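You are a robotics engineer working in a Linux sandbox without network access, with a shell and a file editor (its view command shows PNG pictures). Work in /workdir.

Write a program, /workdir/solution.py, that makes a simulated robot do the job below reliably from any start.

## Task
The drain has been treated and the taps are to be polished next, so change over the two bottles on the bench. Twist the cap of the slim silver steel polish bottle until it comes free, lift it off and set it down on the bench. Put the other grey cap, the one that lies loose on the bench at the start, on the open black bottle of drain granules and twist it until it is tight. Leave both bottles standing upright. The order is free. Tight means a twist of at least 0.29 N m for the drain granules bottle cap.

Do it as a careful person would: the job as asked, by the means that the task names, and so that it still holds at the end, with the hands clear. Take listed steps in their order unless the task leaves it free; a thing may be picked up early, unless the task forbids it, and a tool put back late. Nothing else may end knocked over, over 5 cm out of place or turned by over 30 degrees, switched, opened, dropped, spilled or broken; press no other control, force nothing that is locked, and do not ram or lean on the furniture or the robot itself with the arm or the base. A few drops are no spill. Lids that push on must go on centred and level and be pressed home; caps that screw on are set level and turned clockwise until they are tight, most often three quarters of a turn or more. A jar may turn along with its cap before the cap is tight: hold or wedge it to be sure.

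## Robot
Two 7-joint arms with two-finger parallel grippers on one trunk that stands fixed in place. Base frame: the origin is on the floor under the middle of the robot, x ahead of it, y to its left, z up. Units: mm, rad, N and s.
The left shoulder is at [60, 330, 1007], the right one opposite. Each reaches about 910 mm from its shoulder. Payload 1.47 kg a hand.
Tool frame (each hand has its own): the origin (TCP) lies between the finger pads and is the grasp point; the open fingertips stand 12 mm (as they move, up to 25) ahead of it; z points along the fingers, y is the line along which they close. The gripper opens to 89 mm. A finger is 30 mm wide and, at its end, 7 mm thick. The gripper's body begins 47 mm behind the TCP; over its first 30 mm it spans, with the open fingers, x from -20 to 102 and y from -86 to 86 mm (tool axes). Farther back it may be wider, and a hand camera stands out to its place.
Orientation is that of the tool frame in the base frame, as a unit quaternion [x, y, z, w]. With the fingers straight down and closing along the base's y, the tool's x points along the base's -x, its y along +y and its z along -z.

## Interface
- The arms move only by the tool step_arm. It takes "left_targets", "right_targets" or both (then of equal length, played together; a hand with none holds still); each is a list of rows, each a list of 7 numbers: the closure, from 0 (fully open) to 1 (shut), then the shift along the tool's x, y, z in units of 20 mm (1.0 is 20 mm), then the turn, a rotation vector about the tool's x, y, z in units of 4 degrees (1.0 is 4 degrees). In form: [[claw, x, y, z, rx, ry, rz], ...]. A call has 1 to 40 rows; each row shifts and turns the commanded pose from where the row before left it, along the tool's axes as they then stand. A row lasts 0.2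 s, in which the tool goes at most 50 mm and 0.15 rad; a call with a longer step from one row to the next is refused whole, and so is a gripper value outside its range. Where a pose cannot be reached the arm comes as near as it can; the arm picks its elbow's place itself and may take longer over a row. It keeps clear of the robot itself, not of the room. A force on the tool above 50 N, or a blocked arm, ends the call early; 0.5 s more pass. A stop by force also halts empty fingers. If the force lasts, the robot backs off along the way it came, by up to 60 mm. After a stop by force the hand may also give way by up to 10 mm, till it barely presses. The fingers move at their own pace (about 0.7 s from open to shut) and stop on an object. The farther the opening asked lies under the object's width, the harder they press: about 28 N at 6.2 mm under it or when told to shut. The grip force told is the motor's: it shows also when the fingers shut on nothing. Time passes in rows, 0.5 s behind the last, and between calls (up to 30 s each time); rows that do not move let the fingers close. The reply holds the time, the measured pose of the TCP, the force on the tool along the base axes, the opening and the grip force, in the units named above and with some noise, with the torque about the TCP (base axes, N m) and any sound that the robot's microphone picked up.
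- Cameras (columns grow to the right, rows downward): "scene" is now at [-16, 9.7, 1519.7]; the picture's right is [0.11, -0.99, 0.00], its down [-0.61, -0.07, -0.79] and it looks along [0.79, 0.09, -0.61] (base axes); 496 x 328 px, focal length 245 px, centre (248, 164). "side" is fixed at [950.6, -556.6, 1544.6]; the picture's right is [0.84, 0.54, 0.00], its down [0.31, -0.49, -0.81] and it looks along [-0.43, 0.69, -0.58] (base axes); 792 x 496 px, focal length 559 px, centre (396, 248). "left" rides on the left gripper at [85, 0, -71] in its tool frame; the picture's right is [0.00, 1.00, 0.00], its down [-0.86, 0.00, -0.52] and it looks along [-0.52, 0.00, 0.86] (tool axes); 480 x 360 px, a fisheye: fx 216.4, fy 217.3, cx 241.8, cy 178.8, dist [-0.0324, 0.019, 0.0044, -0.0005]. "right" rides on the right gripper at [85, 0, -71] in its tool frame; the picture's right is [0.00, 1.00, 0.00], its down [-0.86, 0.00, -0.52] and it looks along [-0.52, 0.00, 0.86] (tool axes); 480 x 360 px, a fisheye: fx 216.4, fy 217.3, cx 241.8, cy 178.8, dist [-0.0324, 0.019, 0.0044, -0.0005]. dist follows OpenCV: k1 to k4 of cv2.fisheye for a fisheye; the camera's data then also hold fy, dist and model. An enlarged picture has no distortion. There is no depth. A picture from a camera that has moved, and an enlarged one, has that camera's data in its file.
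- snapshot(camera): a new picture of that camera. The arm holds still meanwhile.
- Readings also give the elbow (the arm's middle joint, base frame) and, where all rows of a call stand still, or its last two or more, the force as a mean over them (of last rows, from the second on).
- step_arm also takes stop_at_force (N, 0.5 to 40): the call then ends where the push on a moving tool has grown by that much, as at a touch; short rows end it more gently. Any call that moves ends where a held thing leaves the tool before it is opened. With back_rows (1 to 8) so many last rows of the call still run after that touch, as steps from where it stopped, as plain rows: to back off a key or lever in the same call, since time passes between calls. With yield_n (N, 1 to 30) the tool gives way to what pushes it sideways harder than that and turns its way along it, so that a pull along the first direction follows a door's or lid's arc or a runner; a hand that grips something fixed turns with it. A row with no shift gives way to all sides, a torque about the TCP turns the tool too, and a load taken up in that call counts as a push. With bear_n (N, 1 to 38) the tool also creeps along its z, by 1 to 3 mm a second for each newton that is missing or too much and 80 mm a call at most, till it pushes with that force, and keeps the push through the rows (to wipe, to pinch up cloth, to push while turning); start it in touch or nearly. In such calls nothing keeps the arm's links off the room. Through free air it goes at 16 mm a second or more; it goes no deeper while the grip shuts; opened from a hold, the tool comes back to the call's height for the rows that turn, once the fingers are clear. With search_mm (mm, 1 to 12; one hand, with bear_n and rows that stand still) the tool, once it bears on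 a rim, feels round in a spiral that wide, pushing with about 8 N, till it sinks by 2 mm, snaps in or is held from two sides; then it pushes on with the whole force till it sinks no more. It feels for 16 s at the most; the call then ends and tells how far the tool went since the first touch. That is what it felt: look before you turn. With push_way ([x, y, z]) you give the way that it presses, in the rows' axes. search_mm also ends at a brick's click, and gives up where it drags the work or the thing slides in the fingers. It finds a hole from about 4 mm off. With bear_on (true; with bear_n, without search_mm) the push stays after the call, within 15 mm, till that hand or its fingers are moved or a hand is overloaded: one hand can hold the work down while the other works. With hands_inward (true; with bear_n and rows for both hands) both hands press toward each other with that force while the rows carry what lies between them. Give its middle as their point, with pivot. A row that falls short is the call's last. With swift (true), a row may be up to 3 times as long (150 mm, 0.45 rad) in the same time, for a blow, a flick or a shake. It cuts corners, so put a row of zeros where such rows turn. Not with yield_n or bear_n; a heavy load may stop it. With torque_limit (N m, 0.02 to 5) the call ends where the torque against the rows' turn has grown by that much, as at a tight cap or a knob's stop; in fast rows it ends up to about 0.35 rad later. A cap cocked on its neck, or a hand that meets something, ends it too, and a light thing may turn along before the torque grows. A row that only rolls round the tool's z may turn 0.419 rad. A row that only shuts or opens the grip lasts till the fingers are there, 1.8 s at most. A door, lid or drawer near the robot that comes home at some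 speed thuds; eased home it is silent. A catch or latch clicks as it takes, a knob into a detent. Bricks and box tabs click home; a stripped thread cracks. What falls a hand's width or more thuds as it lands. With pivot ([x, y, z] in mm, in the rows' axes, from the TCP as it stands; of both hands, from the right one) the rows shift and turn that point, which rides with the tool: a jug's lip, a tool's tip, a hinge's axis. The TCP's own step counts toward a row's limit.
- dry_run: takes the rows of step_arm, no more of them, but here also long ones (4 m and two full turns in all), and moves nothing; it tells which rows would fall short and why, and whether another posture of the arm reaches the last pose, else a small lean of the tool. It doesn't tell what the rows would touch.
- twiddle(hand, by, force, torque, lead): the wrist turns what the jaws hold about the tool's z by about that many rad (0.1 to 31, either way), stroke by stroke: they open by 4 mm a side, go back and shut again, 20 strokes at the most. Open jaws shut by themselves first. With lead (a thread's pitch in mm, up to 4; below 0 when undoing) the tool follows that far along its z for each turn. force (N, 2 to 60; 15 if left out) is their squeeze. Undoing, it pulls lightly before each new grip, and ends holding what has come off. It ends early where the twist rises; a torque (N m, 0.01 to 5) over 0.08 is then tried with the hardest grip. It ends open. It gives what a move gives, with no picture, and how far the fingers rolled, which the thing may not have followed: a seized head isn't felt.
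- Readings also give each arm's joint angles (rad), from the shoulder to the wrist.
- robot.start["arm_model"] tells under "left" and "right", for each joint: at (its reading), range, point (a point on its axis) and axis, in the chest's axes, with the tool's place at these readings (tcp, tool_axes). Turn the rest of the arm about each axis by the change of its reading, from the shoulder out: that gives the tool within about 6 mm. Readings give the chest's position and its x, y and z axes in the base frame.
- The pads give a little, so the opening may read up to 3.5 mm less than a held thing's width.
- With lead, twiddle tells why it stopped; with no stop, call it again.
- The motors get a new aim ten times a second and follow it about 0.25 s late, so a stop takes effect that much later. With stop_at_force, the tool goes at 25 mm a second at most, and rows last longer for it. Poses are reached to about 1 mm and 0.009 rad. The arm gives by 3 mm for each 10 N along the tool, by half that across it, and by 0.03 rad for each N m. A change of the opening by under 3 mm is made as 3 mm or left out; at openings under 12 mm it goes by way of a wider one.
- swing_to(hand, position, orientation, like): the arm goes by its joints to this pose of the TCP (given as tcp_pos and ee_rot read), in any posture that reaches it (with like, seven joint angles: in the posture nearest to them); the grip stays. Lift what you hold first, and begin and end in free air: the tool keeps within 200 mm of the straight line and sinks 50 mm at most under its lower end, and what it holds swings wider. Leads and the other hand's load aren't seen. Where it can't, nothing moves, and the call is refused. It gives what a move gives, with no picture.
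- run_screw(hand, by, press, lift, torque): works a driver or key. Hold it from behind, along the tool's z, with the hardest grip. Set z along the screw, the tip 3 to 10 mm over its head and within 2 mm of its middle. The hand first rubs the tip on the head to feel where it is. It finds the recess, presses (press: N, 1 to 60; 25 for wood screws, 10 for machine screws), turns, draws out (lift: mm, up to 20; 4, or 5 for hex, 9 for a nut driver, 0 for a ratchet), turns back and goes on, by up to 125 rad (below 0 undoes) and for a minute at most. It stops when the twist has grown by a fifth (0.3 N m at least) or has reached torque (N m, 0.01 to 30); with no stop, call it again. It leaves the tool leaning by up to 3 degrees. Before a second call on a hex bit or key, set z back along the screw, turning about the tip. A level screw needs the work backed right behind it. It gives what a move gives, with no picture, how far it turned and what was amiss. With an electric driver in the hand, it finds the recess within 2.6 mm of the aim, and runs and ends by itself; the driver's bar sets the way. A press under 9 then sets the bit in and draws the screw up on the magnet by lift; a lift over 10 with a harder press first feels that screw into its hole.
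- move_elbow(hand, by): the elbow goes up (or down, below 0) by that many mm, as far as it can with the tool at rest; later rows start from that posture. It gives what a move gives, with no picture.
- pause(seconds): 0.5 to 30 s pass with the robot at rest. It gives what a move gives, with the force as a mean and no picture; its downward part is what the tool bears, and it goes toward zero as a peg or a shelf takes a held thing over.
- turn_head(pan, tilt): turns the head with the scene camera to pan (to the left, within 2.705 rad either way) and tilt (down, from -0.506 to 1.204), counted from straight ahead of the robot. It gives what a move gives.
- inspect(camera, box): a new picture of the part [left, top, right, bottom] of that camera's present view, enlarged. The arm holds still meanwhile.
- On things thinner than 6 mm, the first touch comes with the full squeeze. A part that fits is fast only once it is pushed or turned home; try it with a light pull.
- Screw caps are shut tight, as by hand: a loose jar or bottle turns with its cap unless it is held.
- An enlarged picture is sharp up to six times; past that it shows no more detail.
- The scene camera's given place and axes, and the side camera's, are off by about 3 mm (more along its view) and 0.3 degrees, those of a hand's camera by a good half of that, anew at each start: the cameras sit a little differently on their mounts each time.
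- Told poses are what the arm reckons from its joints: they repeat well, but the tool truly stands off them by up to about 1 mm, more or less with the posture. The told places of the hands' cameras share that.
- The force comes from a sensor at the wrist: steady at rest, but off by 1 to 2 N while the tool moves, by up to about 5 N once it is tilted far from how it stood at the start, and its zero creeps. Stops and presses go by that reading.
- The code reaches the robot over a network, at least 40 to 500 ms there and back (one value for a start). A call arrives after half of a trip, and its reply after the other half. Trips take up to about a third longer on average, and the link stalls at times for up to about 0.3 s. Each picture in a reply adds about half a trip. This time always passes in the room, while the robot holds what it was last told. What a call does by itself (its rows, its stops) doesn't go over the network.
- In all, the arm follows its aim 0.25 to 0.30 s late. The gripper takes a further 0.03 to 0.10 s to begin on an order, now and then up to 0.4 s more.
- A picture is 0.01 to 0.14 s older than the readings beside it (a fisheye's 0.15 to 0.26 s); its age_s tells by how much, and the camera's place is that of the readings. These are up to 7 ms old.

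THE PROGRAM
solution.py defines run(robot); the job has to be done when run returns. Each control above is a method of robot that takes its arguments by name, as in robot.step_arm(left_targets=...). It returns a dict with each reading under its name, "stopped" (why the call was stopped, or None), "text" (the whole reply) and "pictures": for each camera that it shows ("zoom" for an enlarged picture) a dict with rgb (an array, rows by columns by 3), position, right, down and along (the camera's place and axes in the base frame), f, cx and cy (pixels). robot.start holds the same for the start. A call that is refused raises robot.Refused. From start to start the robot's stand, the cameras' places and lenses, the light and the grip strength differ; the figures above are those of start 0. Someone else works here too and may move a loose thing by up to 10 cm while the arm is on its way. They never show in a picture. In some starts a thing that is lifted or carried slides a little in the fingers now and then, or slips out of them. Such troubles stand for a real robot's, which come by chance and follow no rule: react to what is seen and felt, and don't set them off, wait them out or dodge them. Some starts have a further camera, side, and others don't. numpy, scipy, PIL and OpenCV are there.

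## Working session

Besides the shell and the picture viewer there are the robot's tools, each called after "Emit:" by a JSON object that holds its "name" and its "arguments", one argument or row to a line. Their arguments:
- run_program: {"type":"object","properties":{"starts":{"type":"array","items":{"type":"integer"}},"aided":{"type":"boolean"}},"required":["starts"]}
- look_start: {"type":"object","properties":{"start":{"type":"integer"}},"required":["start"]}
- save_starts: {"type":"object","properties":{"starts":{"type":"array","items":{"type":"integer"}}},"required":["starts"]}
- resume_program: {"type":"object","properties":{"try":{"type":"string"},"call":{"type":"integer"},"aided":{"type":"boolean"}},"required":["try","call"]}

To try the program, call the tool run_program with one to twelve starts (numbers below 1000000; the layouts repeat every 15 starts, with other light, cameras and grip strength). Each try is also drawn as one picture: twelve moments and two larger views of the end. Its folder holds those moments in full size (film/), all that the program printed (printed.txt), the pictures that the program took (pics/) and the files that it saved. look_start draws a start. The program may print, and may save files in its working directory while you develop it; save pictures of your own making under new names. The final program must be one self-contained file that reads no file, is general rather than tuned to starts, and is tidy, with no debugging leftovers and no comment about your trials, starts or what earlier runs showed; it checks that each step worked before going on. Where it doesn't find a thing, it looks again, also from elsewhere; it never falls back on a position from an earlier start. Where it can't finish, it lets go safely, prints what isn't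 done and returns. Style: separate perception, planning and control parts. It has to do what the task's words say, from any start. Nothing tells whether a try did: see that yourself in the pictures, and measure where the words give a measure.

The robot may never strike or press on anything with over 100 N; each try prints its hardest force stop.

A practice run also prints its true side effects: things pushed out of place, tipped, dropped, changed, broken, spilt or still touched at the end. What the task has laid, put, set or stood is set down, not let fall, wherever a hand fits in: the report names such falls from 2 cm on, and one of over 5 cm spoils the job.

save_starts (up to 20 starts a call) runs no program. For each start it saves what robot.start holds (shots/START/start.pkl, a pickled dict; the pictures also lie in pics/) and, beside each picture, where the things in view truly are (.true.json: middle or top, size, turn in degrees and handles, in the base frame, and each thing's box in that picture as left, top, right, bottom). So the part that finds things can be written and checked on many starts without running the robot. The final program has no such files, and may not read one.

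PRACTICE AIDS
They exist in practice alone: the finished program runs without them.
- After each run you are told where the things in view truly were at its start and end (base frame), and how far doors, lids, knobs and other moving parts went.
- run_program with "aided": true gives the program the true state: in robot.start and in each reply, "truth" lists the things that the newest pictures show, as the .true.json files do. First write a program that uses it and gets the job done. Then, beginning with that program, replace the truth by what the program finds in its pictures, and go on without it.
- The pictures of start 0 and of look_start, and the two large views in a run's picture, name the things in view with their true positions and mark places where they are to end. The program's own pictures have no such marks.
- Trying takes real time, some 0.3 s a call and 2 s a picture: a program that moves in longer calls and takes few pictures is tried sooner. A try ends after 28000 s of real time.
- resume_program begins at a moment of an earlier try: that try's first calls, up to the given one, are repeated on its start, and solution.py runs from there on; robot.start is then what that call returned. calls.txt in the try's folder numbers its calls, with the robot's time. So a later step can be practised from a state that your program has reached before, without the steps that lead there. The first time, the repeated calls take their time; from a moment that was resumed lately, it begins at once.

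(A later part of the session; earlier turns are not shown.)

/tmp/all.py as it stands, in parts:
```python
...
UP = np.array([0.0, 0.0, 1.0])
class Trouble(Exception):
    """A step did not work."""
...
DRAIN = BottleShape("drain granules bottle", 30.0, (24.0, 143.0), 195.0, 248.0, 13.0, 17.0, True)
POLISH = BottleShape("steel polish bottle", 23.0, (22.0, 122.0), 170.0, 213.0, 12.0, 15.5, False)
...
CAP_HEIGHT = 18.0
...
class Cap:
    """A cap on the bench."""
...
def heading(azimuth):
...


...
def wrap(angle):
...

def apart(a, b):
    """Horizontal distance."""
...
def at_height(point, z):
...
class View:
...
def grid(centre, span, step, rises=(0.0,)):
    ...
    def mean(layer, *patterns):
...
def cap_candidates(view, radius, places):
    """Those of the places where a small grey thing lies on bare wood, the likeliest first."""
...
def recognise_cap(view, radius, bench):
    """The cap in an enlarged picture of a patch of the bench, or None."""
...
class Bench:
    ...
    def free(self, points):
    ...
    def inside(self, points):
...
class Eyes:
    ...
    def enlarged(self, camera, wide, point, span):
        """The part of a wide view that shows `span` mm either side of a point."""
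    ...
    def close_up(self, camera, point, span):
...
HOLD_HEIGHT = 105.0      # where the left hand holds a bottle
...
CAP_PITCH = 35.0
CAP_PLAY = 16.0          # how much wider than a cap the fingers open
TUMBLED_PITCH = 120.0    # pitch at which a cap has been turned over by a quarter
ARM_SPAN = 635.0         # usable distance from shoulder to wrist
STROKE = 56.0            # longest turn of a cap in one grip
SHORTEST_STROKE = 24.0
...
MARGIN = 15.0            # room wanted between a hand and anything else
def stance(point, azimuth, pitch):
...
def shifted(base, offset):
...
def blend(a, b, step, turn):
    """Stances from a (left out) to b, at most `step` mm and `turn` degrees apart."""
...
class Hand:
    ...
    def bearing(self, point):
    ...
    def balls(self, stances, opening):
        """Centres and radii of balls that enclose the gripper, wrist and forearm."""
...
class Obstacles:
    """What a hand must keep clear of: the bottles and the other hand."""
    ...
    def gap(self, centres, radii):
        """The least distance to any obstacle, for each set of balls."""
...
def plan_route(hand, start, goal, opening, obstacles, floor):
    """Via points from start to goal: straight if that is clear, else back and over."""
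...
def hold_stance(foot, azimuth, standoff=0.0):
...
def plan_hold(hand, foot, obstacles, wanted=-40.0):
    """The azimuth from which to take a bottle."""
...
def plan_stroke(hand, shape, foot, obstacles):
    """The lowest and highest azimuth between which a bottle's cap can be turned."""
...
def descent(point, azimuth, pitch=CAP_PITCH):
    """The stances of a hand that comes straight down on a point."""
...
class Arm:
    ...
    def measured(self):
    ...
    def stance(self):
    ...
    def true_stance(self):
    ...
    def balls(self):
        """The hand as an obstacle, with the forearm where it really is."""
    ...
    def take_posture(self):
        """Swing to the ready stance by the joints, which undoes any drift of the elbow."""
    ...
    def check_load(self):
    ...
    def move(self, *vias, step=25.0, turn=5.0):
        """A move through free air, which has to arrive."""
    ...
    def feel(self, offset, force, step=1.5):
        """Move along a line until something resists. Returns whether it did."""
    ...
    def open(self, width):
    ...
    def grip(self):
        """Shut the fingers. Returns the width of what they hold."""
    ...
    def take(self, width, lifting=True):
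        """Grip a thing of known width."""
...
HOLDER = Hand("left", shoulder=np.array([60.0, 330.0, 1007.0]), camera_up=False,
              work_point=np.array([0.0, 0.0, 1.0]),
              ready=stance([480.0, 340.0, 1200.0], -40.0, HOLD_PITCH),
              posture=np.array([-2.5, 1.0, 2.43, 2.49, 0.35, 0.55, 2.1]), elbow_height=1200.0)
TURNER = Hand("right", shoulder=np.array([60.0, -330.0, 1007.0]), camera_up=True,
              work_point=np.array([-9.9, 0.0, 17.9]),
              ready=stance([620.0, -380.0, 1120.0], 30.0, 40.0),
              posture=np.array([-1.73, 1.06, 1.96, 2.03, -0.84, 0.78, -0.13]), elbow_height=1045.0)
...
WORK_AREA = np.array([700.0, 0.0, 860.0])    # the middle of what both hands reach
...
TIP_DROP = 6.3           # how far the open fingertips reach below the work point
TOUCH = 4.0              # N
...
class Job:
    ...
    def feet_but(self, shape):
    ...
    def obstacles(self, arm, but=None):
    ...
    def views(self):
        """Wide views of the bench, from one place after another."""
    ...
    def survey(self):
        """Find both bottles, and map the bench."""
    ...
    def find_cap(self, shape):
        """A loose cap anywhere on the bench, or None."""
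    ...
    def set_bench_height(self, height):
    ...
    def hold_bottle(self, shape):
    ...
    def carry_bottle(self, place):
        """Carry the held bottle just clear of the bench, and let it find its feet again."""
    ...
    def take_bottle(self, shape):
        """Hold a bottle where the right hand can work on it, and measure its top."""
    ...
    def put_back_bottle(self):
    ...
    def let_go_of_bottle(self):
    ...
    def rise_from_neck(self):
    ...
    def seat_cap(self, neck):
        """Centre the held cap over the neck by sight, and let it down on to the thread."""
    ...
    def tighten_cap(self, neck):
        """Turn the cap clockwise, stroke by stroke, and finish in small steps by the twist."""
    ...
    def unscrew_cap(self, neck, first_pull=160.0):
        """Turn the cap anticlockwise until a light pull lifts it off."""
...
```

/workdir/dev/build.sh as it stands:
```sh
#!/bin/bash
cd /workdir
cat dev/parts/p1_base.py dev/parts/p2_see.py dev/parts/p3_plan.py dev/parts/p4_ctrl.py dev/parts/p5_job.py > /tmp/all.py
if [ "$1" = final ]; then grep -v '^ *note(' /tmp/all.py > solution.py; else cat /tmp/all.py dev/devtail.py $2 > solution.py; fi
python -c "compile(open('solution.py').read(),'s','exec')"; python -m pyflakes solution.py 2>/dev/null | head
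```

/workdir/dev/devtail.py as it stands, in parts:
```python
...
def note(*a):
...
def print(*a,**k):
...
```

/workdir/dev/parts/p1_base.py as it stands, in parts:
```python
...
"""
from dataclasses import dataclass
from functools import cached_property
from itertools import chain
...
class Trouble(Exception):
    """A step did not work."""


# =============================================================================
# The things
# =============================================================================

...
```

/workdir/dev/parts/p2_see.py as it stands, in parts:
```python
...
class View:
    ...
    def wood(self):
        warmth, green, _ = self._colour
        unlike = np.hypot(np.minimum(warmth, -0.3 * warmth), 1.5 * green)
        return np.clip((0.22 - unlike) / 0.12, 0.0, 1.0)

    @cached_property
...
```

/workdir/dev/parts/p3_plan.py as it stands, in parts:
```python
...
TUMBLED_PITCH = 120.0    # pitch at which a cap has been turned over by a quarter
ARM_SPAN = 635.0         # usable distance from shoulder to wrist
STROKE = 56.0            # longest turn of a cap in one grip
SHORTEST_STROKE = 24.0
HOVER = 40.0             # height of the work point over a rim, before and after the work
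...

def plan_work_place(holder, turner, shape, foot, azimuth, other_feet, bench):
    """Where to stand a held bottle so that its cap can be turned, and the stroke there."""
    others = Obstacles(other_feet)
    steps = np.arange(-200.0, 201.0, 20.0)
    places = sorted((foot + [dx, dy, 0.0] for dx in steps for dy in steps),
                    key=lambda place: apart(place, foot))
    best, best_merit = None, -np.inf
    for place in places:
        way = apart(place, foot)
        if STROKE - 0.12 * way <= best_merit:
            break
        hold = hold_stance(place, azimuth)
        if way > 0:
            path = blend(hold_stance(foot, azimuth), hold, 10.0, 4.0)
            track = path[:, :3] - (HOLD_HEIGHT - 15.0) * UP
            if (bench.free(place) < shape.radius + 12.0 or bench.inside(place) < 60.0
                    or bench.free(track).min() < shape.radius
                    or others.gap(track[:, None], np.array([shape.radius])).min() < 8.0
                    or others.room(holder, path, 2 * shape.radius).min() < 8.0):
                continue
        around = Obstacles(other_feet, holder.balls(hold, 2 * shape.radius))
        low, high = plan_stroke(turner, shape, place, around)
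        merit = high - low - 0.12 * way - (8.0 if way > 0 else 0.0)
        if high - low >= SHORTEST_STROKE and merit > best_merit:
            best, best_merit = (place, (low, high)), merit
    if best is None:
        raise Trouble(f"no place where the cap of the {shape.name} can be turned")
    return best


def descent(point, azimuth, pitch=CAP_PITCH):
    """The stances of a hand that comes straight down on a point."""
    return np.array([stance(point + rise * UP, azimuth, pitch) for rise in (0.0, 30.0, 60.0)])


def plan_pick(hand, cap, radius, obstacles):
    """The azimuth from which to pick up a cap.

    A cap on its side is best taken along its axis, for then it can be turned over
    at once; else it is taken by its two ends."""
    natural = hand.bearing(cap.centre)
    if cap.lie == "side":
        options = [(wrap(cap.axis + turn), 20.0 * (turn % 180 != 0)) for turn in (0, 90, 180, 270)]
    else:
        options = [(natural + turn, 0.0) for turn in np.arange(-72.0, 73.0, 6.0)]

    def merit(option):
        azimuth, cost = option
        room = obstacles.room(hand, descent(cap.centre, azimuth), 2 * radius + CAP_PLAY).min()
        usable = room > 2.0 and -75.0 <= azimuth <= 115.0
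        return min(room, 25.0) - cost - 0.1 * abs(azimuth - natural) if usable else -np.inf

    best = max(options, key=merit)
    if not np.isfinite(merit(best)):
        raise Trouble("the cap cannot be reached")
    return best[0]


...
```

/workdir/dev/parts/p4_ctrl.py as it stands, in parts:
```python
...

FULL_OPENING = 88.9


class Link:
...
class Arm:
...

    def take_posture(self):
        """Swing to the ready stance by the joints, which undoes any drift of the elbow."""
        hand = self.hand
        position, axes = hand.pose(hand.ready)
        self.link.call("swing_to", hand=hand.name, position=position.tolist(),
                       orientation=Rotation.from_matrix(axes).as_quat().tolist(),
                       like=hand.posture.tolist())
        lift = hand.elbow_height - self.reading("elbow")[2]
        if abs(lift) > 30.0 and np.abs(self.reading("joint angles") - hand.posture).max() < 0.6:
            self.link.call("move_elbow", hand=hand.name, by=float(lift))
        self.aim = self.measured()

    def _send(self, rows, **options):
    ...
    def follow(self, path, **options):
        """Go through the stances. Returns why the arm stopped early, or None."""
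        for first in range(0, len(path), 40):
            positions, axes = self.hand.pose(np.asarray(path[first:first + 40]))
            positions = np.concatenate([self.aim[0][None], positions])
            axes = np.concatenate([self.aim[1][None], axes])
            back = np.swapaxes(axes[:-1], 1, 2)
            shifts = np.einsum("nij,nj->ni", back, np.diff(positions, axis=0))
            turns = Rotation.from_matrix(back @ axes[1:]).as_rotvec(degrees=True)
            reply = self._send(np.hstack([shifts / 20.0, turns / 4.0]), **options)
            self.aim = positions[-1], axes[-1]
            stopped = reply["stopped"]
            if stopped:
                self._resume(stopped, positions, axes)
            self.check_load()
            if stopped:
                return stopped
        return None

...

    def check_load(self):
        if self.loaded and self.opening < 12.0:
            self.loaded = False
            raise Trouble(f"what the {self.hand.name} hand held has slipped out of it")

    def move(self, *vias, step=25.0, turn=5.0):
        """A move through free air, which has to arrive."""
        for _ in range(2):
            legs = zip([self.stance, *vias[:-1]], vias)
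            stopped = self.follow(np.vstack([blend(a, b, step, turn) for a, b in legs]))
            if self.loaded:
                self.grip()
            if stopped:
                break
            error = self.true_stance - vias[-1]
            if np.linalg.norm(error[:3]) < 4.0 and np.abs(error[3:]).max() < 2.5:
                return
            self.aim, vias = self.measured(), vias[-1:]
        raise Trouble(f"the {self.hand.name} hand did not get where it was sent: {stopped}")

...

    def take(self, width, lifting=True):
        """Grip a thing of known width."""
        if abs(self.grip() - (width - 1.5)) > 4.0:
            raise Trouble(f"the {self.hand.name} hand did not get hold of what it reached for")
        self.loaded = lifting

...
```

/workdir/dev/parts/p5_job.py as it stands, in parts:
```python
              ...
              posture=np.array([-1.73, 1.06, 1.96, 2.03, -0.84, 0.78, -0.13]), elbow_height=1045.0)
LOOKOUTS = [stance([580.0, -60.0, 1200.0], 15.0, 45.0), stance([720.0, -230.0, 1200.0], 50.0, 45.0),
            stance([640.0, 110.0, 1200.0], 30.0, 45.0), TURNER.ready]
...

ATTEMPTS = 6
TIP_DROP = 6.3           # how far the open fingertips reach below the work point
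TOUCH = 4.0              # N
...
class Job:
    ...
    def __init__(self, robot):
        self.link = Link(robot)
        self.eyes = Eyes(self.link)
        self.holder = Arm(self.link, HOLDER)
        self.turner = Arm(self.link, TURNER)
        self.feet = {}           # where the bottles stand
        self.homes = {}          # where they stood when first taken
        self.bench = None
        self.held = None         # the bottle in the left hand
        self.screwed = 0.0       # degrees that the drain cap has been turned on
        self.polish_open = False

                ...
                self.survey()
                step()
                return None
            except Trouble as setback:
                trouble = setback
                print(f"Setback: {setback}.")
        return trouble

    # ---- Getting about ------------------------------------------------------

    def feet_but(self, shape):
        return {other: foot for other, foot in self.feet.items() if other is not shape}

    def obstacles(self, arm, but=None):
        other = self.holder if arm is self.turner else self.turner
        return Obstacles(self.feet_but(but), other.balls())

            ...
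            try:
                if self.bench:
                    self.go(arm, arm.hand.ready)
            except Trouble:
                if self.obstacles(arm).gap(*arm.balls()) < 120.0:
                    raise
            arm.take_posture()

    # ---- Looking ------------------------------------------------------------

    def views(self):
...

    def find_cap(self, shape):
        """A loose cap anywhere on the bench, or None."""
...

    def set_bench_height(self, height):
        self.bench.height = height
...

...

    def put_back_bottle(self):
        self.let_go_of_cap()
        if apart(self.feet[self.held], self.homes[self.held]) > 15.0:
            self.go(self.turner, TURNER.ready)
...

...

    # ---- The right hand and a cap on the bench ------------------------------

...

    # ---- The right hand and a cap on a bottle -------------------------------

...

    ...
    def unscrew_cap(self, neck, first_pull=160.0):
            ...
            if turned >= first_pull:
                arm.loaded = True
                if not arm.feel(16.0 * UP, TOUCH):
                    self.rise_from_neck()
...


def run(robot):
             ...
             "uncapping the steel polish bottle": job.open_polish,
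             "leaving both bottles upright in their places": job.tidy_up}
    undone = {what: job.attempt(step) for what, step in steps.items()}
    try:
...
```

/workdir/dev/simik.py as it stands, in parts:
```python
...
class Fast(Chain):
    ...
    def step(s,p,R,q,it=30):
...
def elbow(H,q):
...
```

```bash
cd /workdir; cp -r dev/parts dev/parts_v1; python - <<'E'
import re
def sub(f,a,b,n=1):
    p=f'dev/parts/{f}.py'; s=open(p).read(); assert s.count(a)==n,(f,a,s.count(a)); open(p,'w').write(s.replace(a,b))
def between(f,a,b,new):
    p=f'dev/parts/{f}.py'; s=open(p).read(); i=s.index(a); j=s.index(b,i) if b else len(s); open(p,'w').write(s[:i]+new+s[j:])
sub('p1_base','''    """A step did not work."""
''','''    """A step did not work."""


class Slip(Trouble):
    """A held thing has left the fingers."""
''')
sub('p2_see','''        warmth, green, _ = self._colour
        unlike = np.hypot(warmth + 0.34, 2.0 * (green + 0.06))
        return np.clip((0.27 - unlike) / 0.12, 0.0, 1.0)
''','''        warmth, green, light = self._colour
        unlike = np.hypot(warmth + 0.34, 2.0 * (green + 0.06))
        return np.clip((0.27 - unlike) / 0.12, 0.0, 1.0) * np.clip((light + 1.45) / 0.4, 0.0, 1.0)
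''')
sub('p3_plan','''ARM_SPAN = 635.0         # usable distance from shoulder to wrist
''','''ARM_SPAN = 635.0         # usable distance from shoulder to wrist
FULL_SPAN = 646.0        # the same with the elbow all but straight
''')
between('p3_plan','def plan_work_place','def descent','''def bottle_places(holder, shape, foot, azimuth, other_feet, bench):
    """Places to which a held bottle can be carried, the nearest first."""
    others = Obstacles(other_feet)
    yield foot
    for place in sorted(grid(foot, 200.0, 20.0), key=lambda place: apart(place, foot))[1:]:
        path = blend(hold_stance(foot, azimuth), hold_stance(place, azimuth), 10.0, 4.0)
        track = path[:, :3] - (HOLD_HEIGHT - 15.0) * UP
        if (bench.free(place) >= shape.radius + 12.0 and bench.inside(place) >= 60.0
                and bench.free(track).min() >= shape.radius
                and others.gap(track[:, None], np.array([shape.radius])).min() >= 8.0
                and others.room(holder, path, 2 * shape.radius).min() >= 8.0):
            yield place


def plan_work_place(holder, turner, shape, foot, azimuth, other_feet, bench):
    """Where to stand a held bottle so that its cap can be turned, and the stroke there."""
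    best, best_merit = None, -np.inf
    for place in bottle_places(holder, shape, foot, azimuth, other_feet, bench):
        way = apart(place, foot)
        if STROKE - 0.12 * way <= best_merit:
            break
        around = Obstacles(other_feet, holder.balls(hold_stance(place, azimuth), 2 * shape.radius))
        low, high = plan_stroke(turner, shape, place, around)
        merit = high - low - 0.12 * way - (8.0 if way > 0 else 0.0)
        if high - low >= SHORTEST_STROKE and merit > best_merit:
            best, best_merit = (place, (low, high)), merit
    if best is None:
        raise Trouble(f"no place where the cap of the {shape.name} can be turned")
    return best


''')
between('p3_plan','def plan_pick',None,'''def skew(cap, azimuth):
    """The angle between the fingers and the axis of a cap on its side, from 0 to 90."""
    return abs(wrap(2.0 * (azimuth - cap.axis))) / 2.0 if cap.lie == "side" else 0.0


def plan_pick(hand, cap, radius, obstacles, least_room=2.0):
    """The azimuth from which to pick up a cap, or None.

    A cap on its side is best taken along its axis, for then it can be turned over
    at once; next best is by its two ends."""
    natural = hand.bearing(cap.centre)
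    azimuths = natural + np.arange(-72.0, 73.0, 6.0)
    if cap.lie == "side":
        azimuths = np.r_[azimuths, wrap(cap.axis + np.arange(0.0, 360.0, 90.0))]

    def merit(azimuth):
        path = descent(cap.centre, azimuth)
        room = obstacles.gap(*hand.balls(path, 2 * radius + CAP_PLAY)).min()
        stretch = hand.stretch(path).max()
        inward = -np.sign(hand.shoulder[1]) * azimuth
        if room < least_room or stretch > FULL_SPAN or not -75.0 <= inward <= 115.0:
            return -np.inf
        awkward = np.interp(skew(cap, azimuth), [0.0, 5.0, 85.0, 90.0], [0.0, 40.0, 40.0, 20.0])
        strain = 4.0 * max(stretch - ARM_SPAN, 0.0)
        return min(room, 25.0) - awkward - strain - 0.1 * abs(azimuth - natural)

    best = max(azimuths, key=merit)
    return best if np.isfinite(merit(best)) else None


def bench_places(bench, near, z, suits):
    """Clear places for a cap that suit, the best first: close by and well in from the edge."""
    places = grid(at_height(near, z), 750.0, 15.0)
    places = places[(bench.free(places) >= 48.0) & (bench.inside(places) >= 55.0)]
    cost = apart(places, near) + 3.0 * np.maximum(125.0 - bench.inside(places), 0.0)
    return filter(suits, places[np.argsort(cost)])


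def plan_set_down(hand, near, radius, obstacles, bench, suits):
    """A stance in which to set a cap down."""
    for place in bench_places(bench, near, bench.height + CAP_HEIGHT / 2, suits):
        for azimuth in hand.bearing(place) + np.array([0.0, -15.0, 15.0, -30.0, 30.0]):
            path = descent(place, azimuth)
            if obstacles.room(hand, path, 2 * radius + CAP_PLAY).min() >= MARGIN + 10.0:
                return path[0]
    raise Trouble("no free place on the bench for the cap")


def plan_tumble(hand, near, radius, obstacles, bench, suits):
    """A place and azimuth at which the hand can pitch a cap over by a quarter turn."""
    for place in bench_places(bench, near, bench.height + radius, suits):
        azimuth = hand.bearing(place) + 84.0
        sweep = [descent(place, azimuth, p) for p in np.linspace(CAP_PITCH, TUMBLED_PITCH, 5)]
        path = np.vstack(sweep + [descent(place + 25.0 * heading(azimuth - 84.0), azimuth)])
        if obstacles.room(hand, path, 2 * radius + CAP_PLAY).min() >= MARGIN + 10.0:
            return place, azimuth
    raise Trouble("no free place on the bench to turn the cap over")


''')
sub('p4_ctrl','''    def take_posture(self):
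        """Swing to the ready stance by the joints, which undoes any drift of the elbow."""
        hand = self.hand
''','''    def take_posture(self, hand):
        """Swing to a ready stance by the joints, which undoes any drift of the elbow."""
''')
sub('p4_ctrl','''like=hand.posture.tolist())
''','''like=hand.posture.tolist())
        self.hand, self.aim = hand, self.measured()
''')
sub('p4_ctrl','''by=float(lift))
        self.aim = self.measured()
''','''by=float(lift))
            self.aim = self.measured()
''')
sub('p4_ctrl','raise Trouble(f"what the','raise Slip(f"what the')
sub('p4_ctrl','''            if self.loaded:
                self.grip()
            if stopped:
                break
''','''            if stopped:
                break
''')
E
grep -n "TEXT\|STOP" runs/020_start*/notes.txt runs/021_start*/notes.txt | cut -c1-220 | head -40
```

```text
runs/020_start0/notes.txt:21:[37]    STOP step_arm stopped in row 18 (right hand): the held thing left the tool; the commanded pose is now the measured
runs/020_start0/notes.txt:22:[37]    TEXT heard: thud
runs/020_start0/notes.txt:80:[166]    STOP step_arm stopped in row 11 (right hand): the torque grew by the amount asked; the commanded pose is now the m
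runs/020_start0/notes.txt:84:[172]    STOP step_arm stopped in row 3 (right hand): the torque grew by the amount asked; the commanded pose is now the me
runs/020_start1/notes.txt:29:[73]    STOP step_arm stopped in row 11 (right hand): the torque grew by the amount asked; the commanded pose is now the m
runs/020_start3/notes.txt:22:[37]    STOP step_arm stopped in row 5 (right hand): the held thing left the tool; the commanded pose is now the measured 
runs/020_start3/notes.txt:72:[129]    STOP step_arm stopped in row 22 (right hand): the held thing left the tool; the commanded pose is now the measured
runs/020_start3/notes.txt:73:[129]    TEXT heard: thud, thud
runs/020_start3/notes.txt:159:[292]    STOP step_arm stopped in row 24 (right hand): the held thing left the tool; the commanded pose is now the measured
runs/020_start3/notes.txt:189:[348]    STOP step_arm stopped in row 4 (right hand): the held thing left the tool; the commanded pose is now the measured 
runs/020_start3/notes.txt:202:[374]    STOP step_arm stopped in row 8 (right hand): the held thing left the tool; the commanded pose is now the measured 
runs/021_start0/notes.txt:5:[10]    STOP step_arm stopped in row 11 (right hand): the held thing left the tool; the commanded pose is now the measured
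runs/021_start0/notes.txt:32:[44]    STOP step_arm stopped in row 1 (right hand): the held thing left the tool; the commanded pose is now the measured 
runs/021_start0/notes.txt:42:[58]    STOP step_arm stopped in row 9 (right hand): the held thing left the tool; the commanded pose is now the measured 
runs/021_start0/notes.txt:46:[67]    STOP step_arm stopped in row 8 (right hand): the held thing left the tool; the commanded pose is now the measured 
runs/021_start3/notes.txt:7:[11]    STOP step_arm stopped in row 1 (right hand): the held thing left the tool; the commanded pose is now the measured 
runs/021_start3/notes.txt:13:[21]    STOP step_arm stopped in row 8 (right hand): the held thing left the tool; the commanded pose is now the measured 
runs/021_start3/notes.txt:19:[31]    STOP step_arm stopped in row 7 (right hand): the held thing left the tool; the commanded pose is now the measured 
runs/021_start3/notes.txt:35:[51]    STOP step_arm stopped in row 9 (right hand): the held thing left the tool; the commanded pose is now the measured 
runs/021_start3/notes.txt:45:[65]    STOP step_arm stopped in row 9 (right hand): the held thing left the tool; the commanded pose is now the measured 
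```

```bash
cd /workdir; cat > dev/ed.py <<'E'
def sub(f,a,b,n=1):
    p=f'dev/parts/{f}.py'; s=open(p).read(); assert s.count(a)==n,(f,a,s.count(a)); open(p,'w').write(s.replace(a,b))
def between(f,a,b,new):
    p=f'dev/parts/{f}.py'; s=open(p).read(); i=s.index(a); j=s.index(b,i) if b else len(s); open(p,'w').write(s[:i]+new+s[j:])
E
python - <<'E'
exec(open('dev/ed.py').read())
sub('p4_ctrl','''            self.check_load()
            if stopped:
                return stopped''','''            self.check_load(stopped)
            if stopped:
                return stopped''')
sub('p4_ctrl','''    def check_load(self):
        if self.loaded and self.opening < 12.0:''','''    def check_load(self, stopped=None):
        if self.loaded and (self.opening < 12.0 or "left the tool" in (stopped or "")):''')
sub('p4_ctrl','''    def take(self, width, lifting=True):
        """Grip a thing of known width."""
        if abs(self.grip() - (width - 1.5)) > 4.0:''','''    def take(self, width, lifting=True, tolerance=4.0):
        """Grip a thing of known width."""
        if abs(self.grip() - (width - PAD_GIVE)) > tolerance:''')
sub('p4_ctrl','FULL_OPENING = 88.9\n','FULL_OPENING = 88.9\nPAD_GIVE = 1.5\n')
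sub('p5_job','''LOOKOUTS =''','''# The left hand, rolled over to mirror the right one, can take a cap off the bench too.
FETCHER = replace(TURNER, name="left", shoulder=HOLDER.shoulder,
                  ready=stance([600.0, 400.0, 1160.0], -30.0, 40.0))
LOOKOUTS =''')
sub('p1_base','import dataclass\n','import dataclass, replace\n')
sub('p5_job','''ATTEMPTS = 6
''','''SETBACKS, SLIPS = 6, 15  # how many of each a step may meet before it is given up
''')
between('p5_job','        self.polish_open = False','    # ---- Getting about','''        self.cap_set_down = True     # false from lifting a cap until the hand has put it down

    # ---- The steps ----------------------------------------------------------

    def close_drain(self):
        cap = self.arrange_cap(DRAIN, lambda cap: self.right_of_bottles(cap.centre) > 110.0)
        neck = self.take_bottle(DRAIN)
        if not neck.capped:
            cap = cap and self.approach_cap(DRAIN, cap)
            if not cap or cap.lie != "upright":
                raise Trouble("the loose cap is not at hand")
            self.pick_cap(self.turner, DRAIN, cap)
            self.seat_cap(neck)
        self.tighten_cap(neck)
        self.put_back_bottle()

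    def open_polish(self):
        neck = self.take_bottle(POLISH)
        if neck.capped:
            self.unscrew_cap(neck)
            self.set_down_cap(self.turner)
        self.put_back_bottle()

    def check_polish_cap(self):
        """See that the cap lies on the bench, and set it down properly if it has fallen."""
        if not self.arrange_cap(POLISH, lambda cap: self.cap_set_down):
            raise Trouble("the cap is nowhere within reach")

    def tidy_up(self):
        """Bring back a bottle that has been left away from its place."""
        for shape, home in self.homes.items():
            if apart(self.feet[shape], home) > 35.0:
                self.hold_bottle(shape)
                self.put_back_bottle()

    def attempt(self, step):
        """Do a step, beginning again after a setback. Returns what kept it undone, or None."""
        troubles = []
        while True:
            try:
                self.withdraw()
                self.survey()
                step()
                return None
            except Trouble as trouble:
                print(f"Setback: {trouble}.")
                troubles.append(trouble)
            slips = sum(isinstance(trouble, Slip) for trouble in troubles)
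            if slips >= SLIPS or len(troubles) - slips >= SETBACKS:
                return troubles[-1]

''')
between('p5_job','    def obstacles(self','    # ---- Looking','''    def right_of_bottles(self, point):
        return min(foot[1] for foot in self.feet.values()) - point[1]

    def obstacles(self, arm, but=None):
        other = self.holder if arm is self.turner else self.turner
        return Obstacles(self.feet_but(but), other.balls())

    def go(self, arm, goal):
        floor = self.bench.height if self.bench else 0.0
        route = plan_route(arm.hand, arm.stance, goal, arm.opening, self.obstacles(arm), floor)
        arm.move(*route, step=15.0 if arm.loaded else 25.0)

    def withdraw(self):
        """Let go of everything safely and bring both hands to their ready stances."""
        for arm in (self.turner, self.holder):
            if arm.hand is not HOLDER:
                if arm.loaded:
                    self.set_down_cap(arm)
                self.let_go_of_cap(arm)
        self.let_go_of_bottle()
        for arm, hand in ((self.turner, TURNER), (self.holder, HOLDER)):
            try:
                if self.bench:
                    self.go(arm, arm.hand.ready)
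            except Trouble:
                if self.obstacles(arm).gap(*arm.balls()) < 120.0:
                    raise
            arm.take_posture(hand)

''')
between('p5_job','    def find_cap(self','    def set_bench_height','''    def find_cap(self, shape, ruled_out):
        """A loose cap anywhere on the bench but at the places ruled out, or None."""
        places = grid(at_height(WORK_AREA, self.bench.height + CAP_HEIGHT / 2), 700.0, 4.0)
        places = places[(self.bench.inside(places) > 0.0) & (places[:, 0] < WORK_AREA[0] + 280.0)]
        for bottle, foot in self.feet.items():
            places = places[apart(places, foot) > bottle.radius + 5.0]
        for camera, view in self.views():
            for place in cap_candidates(view, shape.cap_radius, places):
                close = self.eyes.enlarged(camera, view, place, 45.0)
                cap = recognise_cap(close, shape.cap_radius, self.bench.height)
                if cap and all(apart(cap.centre, other) > 30.0 for other in ruled_out):
                    return cap
        return None

''')
sub('p5_job','''    def put_back_bottle(self):
        self.let_go_of_cap()
''','''    def put_back_bottle(self):
        self.let_go_of_cap(self.turner)
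''')
between('p5_job','    # ---- The right hand and a cap on the bench','    # ---- The right hand and a cap on a bottle','''    # ---- A cap on the bench -------------------------------------------------

    def pick_azimuth(self, arm, shape, cap):
        azimuth = plan_pick(arm.hand, cap, shape.cap_radius, self.obstacles(arm))
        if azimuth is None:
            raise Trouble(f"the {arm.hand.name} hand cannot get at the cap")
        return azimuth

    def look_at_cap(self, arm, shape, cap):
        """Go over a cap and look at it closely. Returns it as seen there, or None."""
        azimuth = self.pick_azimuth(arm, shape, cap)
        arm.open(2 * shape.cap_radius + CAP_PLAY)
        self.go(arm, stance(cap.centre + 55.0 * UP - 45.0 * heading(azimuth), azimuth, CAP_PITCH))
        view = self.eyes.close_up(arm.hand.name, cap.centre, 42.0)
        return recognise_cap(view, shape.cap_radius, self.bench.height)

    def approach_cap(self, shape, cap=None):
        """Bring the right hand over the loose cap, wherever it has got to. Returns it, or None."""
        ruled_out = []
        for _ in range(10):
            cap = cap or self.find_cap(shape, ruled_out)
            if not cap:
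                break
            if self.held or self.can_pick(TURNER, self.turner, shape, cap):
                seen = self.look_at_cap(self.turner, shape, cap)
                if seen and seen.lie == cap.lie and apart(seen.centre, cap.centre) < 12.0:
                    return seen
            else:
                self.withdraw()
                fetchable = self.can_pick(FETCHER, self.holder, shape, cap)
                seen = (self.fetch_cap if fetchable else self.clear_way_to_cap)(shape, cap)
                self.withdraw()
            if not seen:
                ruled_out.append(cap.centre)
            cap = seen
        return None

    def can_pick(self, hand, arm, shape, cap, least_room=2.0):
        return plan_pick(hand, cap, shape.cap_radius, self.obstacles(arm), least_room) is not None

    def fetch_cap(self, shape, cap):
        """Bring a cap within the right hand's reach with the left one. Returns it, or None."""
        def suits(place):
            return plan_pick(TURNER, Cap(place), shape.cap_radius, Obstacles(self.feet), 25.0)

        arm = self.holder
        arm.take_posture(FETCHER)
        cap = self.look_at_cap(arm, shape, cap)
        if not cap:
            return None
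        self.pick_cap(arm, shape, cap)
        return self.set_down_cap(arm, np.mean(list(self.feet.values()), axis=0),
                                 lambda place: suits(place) is not None)

    def clear_way_to_cap(self, shape, cap):
        """Move aside a bottle behind which a cap has come to lie. Returns the cap, or None."""
        bottle = min(self.feet, key=lambda bottle: apart(self.feet[bottle], cap.centre))
        foot, others = self.feet[bottle], self.feet_but(bottle)
        azimuth = plan_hold(HOLDER, foot, self.obstacles(self.holder, but=bottle))
        place = plan_clearing(HOLDER, (TURNER, FETCHER), bottle, foot, azimuth, others, self.bench,
                              cap, shape.cap_radius)
        note("clearing", place)
        if place is None:
            return None
        self.hold_bottle(bottle)
        self.carry_bottle(place)
        return cap

    def pick_cap(self, arm, shape, cap):
        """Feel for the bench beside a cap, grip the cap just above it, and lift."""
        azimuth = self.pick_azimuth(arm, shape, cap)
        on_side = cap.lie == "side"
        point = cap.centre - 6.5 * on_side * heading(azimuth)
        above = stance(at_height(point, self.bench.height + 48.0), azimuth, CAP_PITCH)
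        arm.move(above, shifted(above, -18.0 * UP), step=15.0)
        touched = arm.feel(-34.0 * UP, TOUCH)
        height = arm.true_stance[2] - TIP_DROP
        note("bench", height, self.bench.height)
        if not touched or abs(height - self.bench.height) > 9.0:
            raise Trouble("the fingers did not come down on the bench beside the cap")
        self.set_bench_height(height)
        arm.move(stance(at_height(point, height + CAP_HEIGHT / 2), azimuth, CAP_PITCH))
        self.cap_set_down = False
        arm.take(2 * shape.cap_radius, tolerance=18.0 if on_side else 4.0)
        arm.move(shifted(arm.stance, 25.0 * UP), step=12.0)

    def lower_cap(self, arm):
        """Put the held cap straight down on the bench."""
        if not arm.feel(-38.0 * UP, TOUCH):
            raise Trouble("the cap did not meet the bench")
        self.cap_set_down = True
        self.let_go_of_cap(arm)

    def set_down_cap(self, arm, near=None, suits=lambda place: True):
        """Carry the held cap to a bare place, off the way that a bottle must go back."""
        ways = np.vstack([np.linspace(foot, self.homes.get(shape, foot), 8)
                          for shape, foot in self.feet.items()])
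        goal = plan_set_down(arm.hand, arm.stance[:3] if near is None else near, DRAIN.cap_radius,
                             self.obstacles(arm), self.bench,
                             lambda place: apart(ways, place).min() >= 75.0 and suits(place))
        note("set down", goal)
        self.go(arm, shifted(goal, 25.0 * UP))
        self.lower_cap(arm)
        return Cap(goal[:3])

    def tumble_cap(self, shape, cap, suits):
        """Turn a cap over by a quarter, or lay it so that the next grip can."""
        arm = self.turner
        place, azimuth = plan_tumble(TURNER, cap.centre, shape.cap_radius, self.obstacles(arm),
                                     self.bench, suits)
        self.pick_cap(arm, shape, cap)
        square = skew(cap, arm.stance[3]) < 3.0
        by_ends = arm.opening < CAP_HEIGHT + 5.0
        above = place + 20.0 * UP
        self.go(arm, stance(above, azimuth - 90.0 * by_ends, CAP_PITCH))
        if square and not by_ends:
            arm.move(stance(above, azimuth, TUMBLED_PITCH), turn=6.0)
        self.lower_cap(arm)
        return Cap(place)

    def arrange_cap(self, shape, settled):
        """Handle the loose cap until it lies closed end up and is settled. Returns it, or None."""
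        def in_the_open(place):
            return self.right_of_bottles(place) >= 135.0

        cap = None
        for _ in range(10):
            cap = self.approach_cap(shape, cap)
            if not cap or cap.lie == "upright" and settled(cap):
                return cap
            if cap.lie == "upright":
                self.pick_cap(self.turner, shape, cap)
                cap = self.set_down_cap(self.turner, suits=in_the_open)
            else:
                cap = self.tumble_cap(shape, cap, in_the_open)
        raise Trouble("the cap could not be laid closed end up")

    def let_go_of_cap(self, arm):
        """Open a hand and lift it clear of where it has been working."""
        if arm.closure == 1.0:
            arm.open(2 * DRAIN.cap_radius + CAP_PLAY)
        if self.bench and arm.stance[2] < self.bench.height + 45.0:
            above = at_height(arm.stance, self.bench.height + 65.0)
            arm.move(stance(above, *arm.stance[3:]), stance(above, arm.stance[3], CAP_PITCH))
        self.rise_from_neck()

''')
sub('p5_job','''                arm.loaded = True
                if not arm.feel(16.0''','''                arm.loaded, self.cap_set_down = True, False
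                if not arm.feel(16.0''')
sub('p5_job','''             "leaving both''','''             "setting its cap down on the bench": job.check_polish_cap,
             "leaving both''')
sub('p3_plan','''def bench_places''','''def plan_clearing(holder, pickers, shape, foot, azimuth, other_feet, bench, cap, radius):
    """A place for a bottle that lets one of the hands get at the cap behind it, or None."""
    def frees(feet, room):
        return any(plan_pick(hand, cap, radius, Obstacles(feet), room) is not None
                   for hand in pickers)

    if frees(other_feet, MARGIN):
        for place in bottle_places(holder, shape, foot, azimuth, other_feet, bench):
            if (place - foot) @ (foot - cap.centre) > 0 and frees({**other_feet, shape: place},
                                                                  MARGIN):
                return place
    return None


def bench_places''')
E
dev/build.sh
```

```text
(no output)
```

```bash
cd /workdir; python - <<'E'
exec(open('dev/ed.py').read())
between('p5_job','    def tumble_cap','    def let_go_of_cap','''    def tumble_cap(self, shape, cap):
        """Turn a cap over by a quarter, or lay it so that the next grip can."""
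        arm = self.turner
        place, azimuth = plan_tumble(TURNER, cap.centre, shape.cap_radius, self.obstacles(arm),
                                     self.bench, self.in_the_open)
        self.pick_cap(arm, shape, cap)
        square = skew(cap, arm.stance[3]) < 3.0
        by_ends = arm.opening < CAP_HEIGHT + 5.0
        above = place + 20.0 * UP
        self.go(arm, stance(above, azimuth - 90.0 * by_ends, CAP_PITCH))
        if square and not by_ends:
            arm.move(stance(above, azimuth, TUMBLED_PITCH), turn=6.0)
        self.lower_cap(arm)
        return Cap(place)

    def upright_cap(self, shape):
        """Find the loose cap and see to it that it lies closed end up. Returns it, or None."""
        cap = self.approach_cap(shape)
        for _ in range(8):
            if not cap or cap.lie == "upright":
                return cap
            cap = self.approach_cap(shape, self.tumble_cap(shape, cap))
        raise Trouble("the cap could not be turned closed end up")

''')
between('p5_job','    def close_drain','        neck = self.take_bottle(DRAIN)','''    def close_drain(self):
        cap = self.upright_cap(DRAIN)
        if cap and not self.in_the_open(cap.centre, room=110.0):
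            self.pick_cap(self.turner, DRAIN, cap)
            cap = self.set_down_cap(self.turner, suits=self.in_the_open)
''')
between('p5_job','    def check_polish_cap','    def tidy_up','''    def check_polish_cap(self):
        """See that the cap lies on the bench, and set it down properly if it has fallen."""
        cap = self.upright_cap(POLISH)
        if cap and not self.cap_set_down:
            self.pick_cap(self.turner, POLISH, cap)
            cap = self.approach_cap(POLISH, self.set_down_cap(self.turner))
        if not cap or cap.lie != "upright":
            raise Trouble("the cap is not seen lying closed end up within reach")

''')
sub('p5_job','''    def right_of_bottles(self, point):
        return min(foot[1] for foot in self.feet.values()) - point[1]
''','''    def in_the_open(self, place, room=135.0):
        """Whether a place is well to the right of the bottles, and so of the left hand."""
        return all(foot[1] - place[1] >= room for foot in self.feet.values())
''')
E
dev/build.sh; sed -n 125,135p runs/020_start3/calls.txt
```

```text
125 204.2 s step_arm
126 205.4 s step_arm
127 206.6 s step_arm
128 207.4 s step_arm
129 212.4 s step_arm
130 213.6 s step_arm
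131 214.6 s step_arm
132 216.8 s step_arm
133 219.4 s step_arm
134 220.6 s swing_to
135 221.9 s move_elbow
```

Emit:
{"name": "resume_program", "arguments": {
  "try": "020_start3",
  "call": 129,
  "aided": true
}}

```text
start 3: the program ran to its end; ended at 1550 s after 555 calls; force stops 0; side effects: steel polish tipped; drain granules/cap tipped; steel polish was pushed out of place; drain granules was pushed out of place; drain granules is still touched; picture: runs/022_start3/film.png
truly, at the start (base frame, mm): steel polish bottle middle [790.0, 200.0, 966.0], turned -90.0 degrees; drain granules bottle middle [790.0, -20.0, 984.0], turned -90.0 degrees
truly, at the end (base frame, mm): steel polish bottle middle [265.0, 208.0, 22.0], turned 159.0 degrees; drain granules bottle middle [481.0, 340.0, 1217.0], turned -85.0 degrees; toothbrush head middle [988.0, -480.0, 1049.0], turned -90.0 degrees; electric toothbrush power button middle [974.0, -480.0, 965.0], slid to -0.0 (shut 0.0, open 3.0); electric toothbrush middle [990.0, -480.0, 935.0], turned -90.0 degrees
truly, parts that move: bench third top drawer slides from 0 (shut) to 400 (open) mm: 0 at the start, 0 to 0 on the way, 0 at the end; roller heater switch slides from 0 (shut) to 18 (open) mm: 0 at the start, 0 to 0 on the way, 0 at the end; straightener arm turns from 0 (shut) to 9 (open) degrees: 9 at the start, 9 to 9 on the way, 9 at the end; bench right top drawer slides from 0 (shut) to 400 (open) mm: 0 at the start, 0 to 0 on the way, 0 at the end; electric toothbrush power button slides from 0 (shut) to 3 (open) mm: -0 at the start, -0 to -0 on the way, -0 at the end
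Setback: the drain granules bottle is not seen standing on the bench.
Setback: the drain granules bottle is not seen standing on the bench.
Setback: the drain granules bottle is not seen standing on the bench.
Setback: the drain granules bottle is not seen standing on the bench.
Setback: the drain granules bottle is not seen standing on the bench.
Setback: the drain granules bottle is not seen standing on the bench.
Setback: the drain granules bottle is not seen standing on the bench.
Setback: the drain granules bottle is not seen standing on the bench.
Setback: the drain granules bottle is not seen standing on the bench.
Setback: the drain granules bottle is not seen standing on the bench.
Setback: the drain granules bottle is not seen standing on the bench.
Setback: the drain granules bottle is not seen standing on the bench.
Setback: the drain granules bottle is not seen standing on the bench.
Setback: the drain granules bottle is not seen standing on the bench.
Setback: the drain granules bottle is not seen standing on the bench.
Setback: the drain granules bottle is not seen standing on the bench.
Setback: the drain granules bottle is not seen standing on the bench.
Setback: the drain granules bottle is not seen standing on the bench.
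Setback: the drain granules bottle is not seen standing on the bench.
Setback: the drain granules bottle is not seen standing on the bench.
Setback: the drain granules bottle is not seen standing on the bench.
Setback: the drain granules bottle is not seen standing on the bench.
Setback: the drain granules bottle is not seen standing on the bench.
Setback: the drain granules bottle is not seen standing on the bench.
Not done: capping the drain granules bottle: the drain granules bottle is not seen standing on the bench.
Not done: uncapping the steel polish bottle: the drain granules bottle is not seen standing on the bench.
Not done: setting its cap down on the bench: the drain granules bottle is not seen standing on the bench.
Not done: leaving both bottles upright in their places: the drain granules bottle is not seen standing on the bench.
```

```bash
cd /workdir; sed -n 135,146p runs/020_start3/calls.txt
```

```text
135 221.9 s move_elbow
136 226.2 s step_arm
137 227.2 s swing_to
138 228.2 s turn_head
139 229.3 s pause
140 229.4 s snapshot
141 229.5 s inspect
142 231.4 s pause
143 231.5 s snapshot
144 231.7 s inspect
145 233.0 s step_arm
146 236.4 s step_arm
```

Emit:
{"name": "resume_program", "arguments": {
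  "try": "020_start3",
  "call": 137,
  "aided": true
}}

```text
start 3: the program ran to its end; ended at 1173 s after 646 calls; force stops 0; side effects: drain granules/cap tipped; drain granules/cap on the floor; picture: runs/023_start3/film.png
truly, at the start (base frame, mm): steel polish bottle middle [790.0, 200.0, 966.0], turned -90.0 degrees; drain granules bottle middle [790.0, -20.0, 984.0], turned -90.0 degrees
truly, at the end (base frame, mm): steel polish bottle middle [789.0, 199.0, 967.0], turned -87.0 degrees; drain granules bottle middle [788.0, -30.0, 984.0], turned -91.0 degrees; toothbrush head middle [988.0, -480.0, 1049.0], turned -90.0 degrees; electric toothbrush power button middle [974.0, -480.0, 965.0], slid to -0.0 (shut 0.0, open 3.0); electric toothbrush middle [990.0, -480.0, 935.0], turned -90.0 degrees
truly, parts that move: bench third top drawer slides from 0 (shut) to 400 (open) mm: 0 at the start, 0 to 0 on the way, 0 at the end; roller heater switch slides from 0 (shut) to 18 (open) mm: 0 at the start, 0 to 0 on the way, 0 at the end; straightener arm turns from 0 (shut) to 9 (open) degrees: 9 at the start, 9 to 9 on the way, 9 at the end; electric toothbrush power button slides from 0 (shut) to 3 (open) mm: -0 at the start, -0 to -0 on the way, -0 at the end; hair straightener heat slider slides from 0 (shut) to 24 (open) mm: 0 at the start, 0 to 0 on the way, 0 at the end; bench right top drawer slides from 0 (shut) to 400 (open) mm: 0 at the start, 0 to 0 on the way, 0 at the end; wax warmer dial turns from 0 (shut) to 180 (open) degrees: 0 at the start, 0 to 0 on the way, 0 at the end; brush washer pad turns from 0 (shut) to 360 (open) degrees: 0 at the start, 0 to 0 on the way, 0 at the end
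Setback: what the right hand held has slipped out of it.
Setback: what the right hand held has slipped out of it.
Setback: what the right hand held has slipped out of it.
Setback: the left hand cannot get at the cap.
Setback: the left hand cannot get at the cap.
Setback: the loose cap is not at hand.
Setback: the loose cap is not at hand.
Setback: the loose cap is not at hand.
Setback: the loose cap is not at hand.
Not done: capping the drain granules bottle: the loose cap is not at hand.
Done: uncapping the steel polish bottle.
Done: setting its cap down on the bench.
Done: leaving both bottles upright in their places.
```

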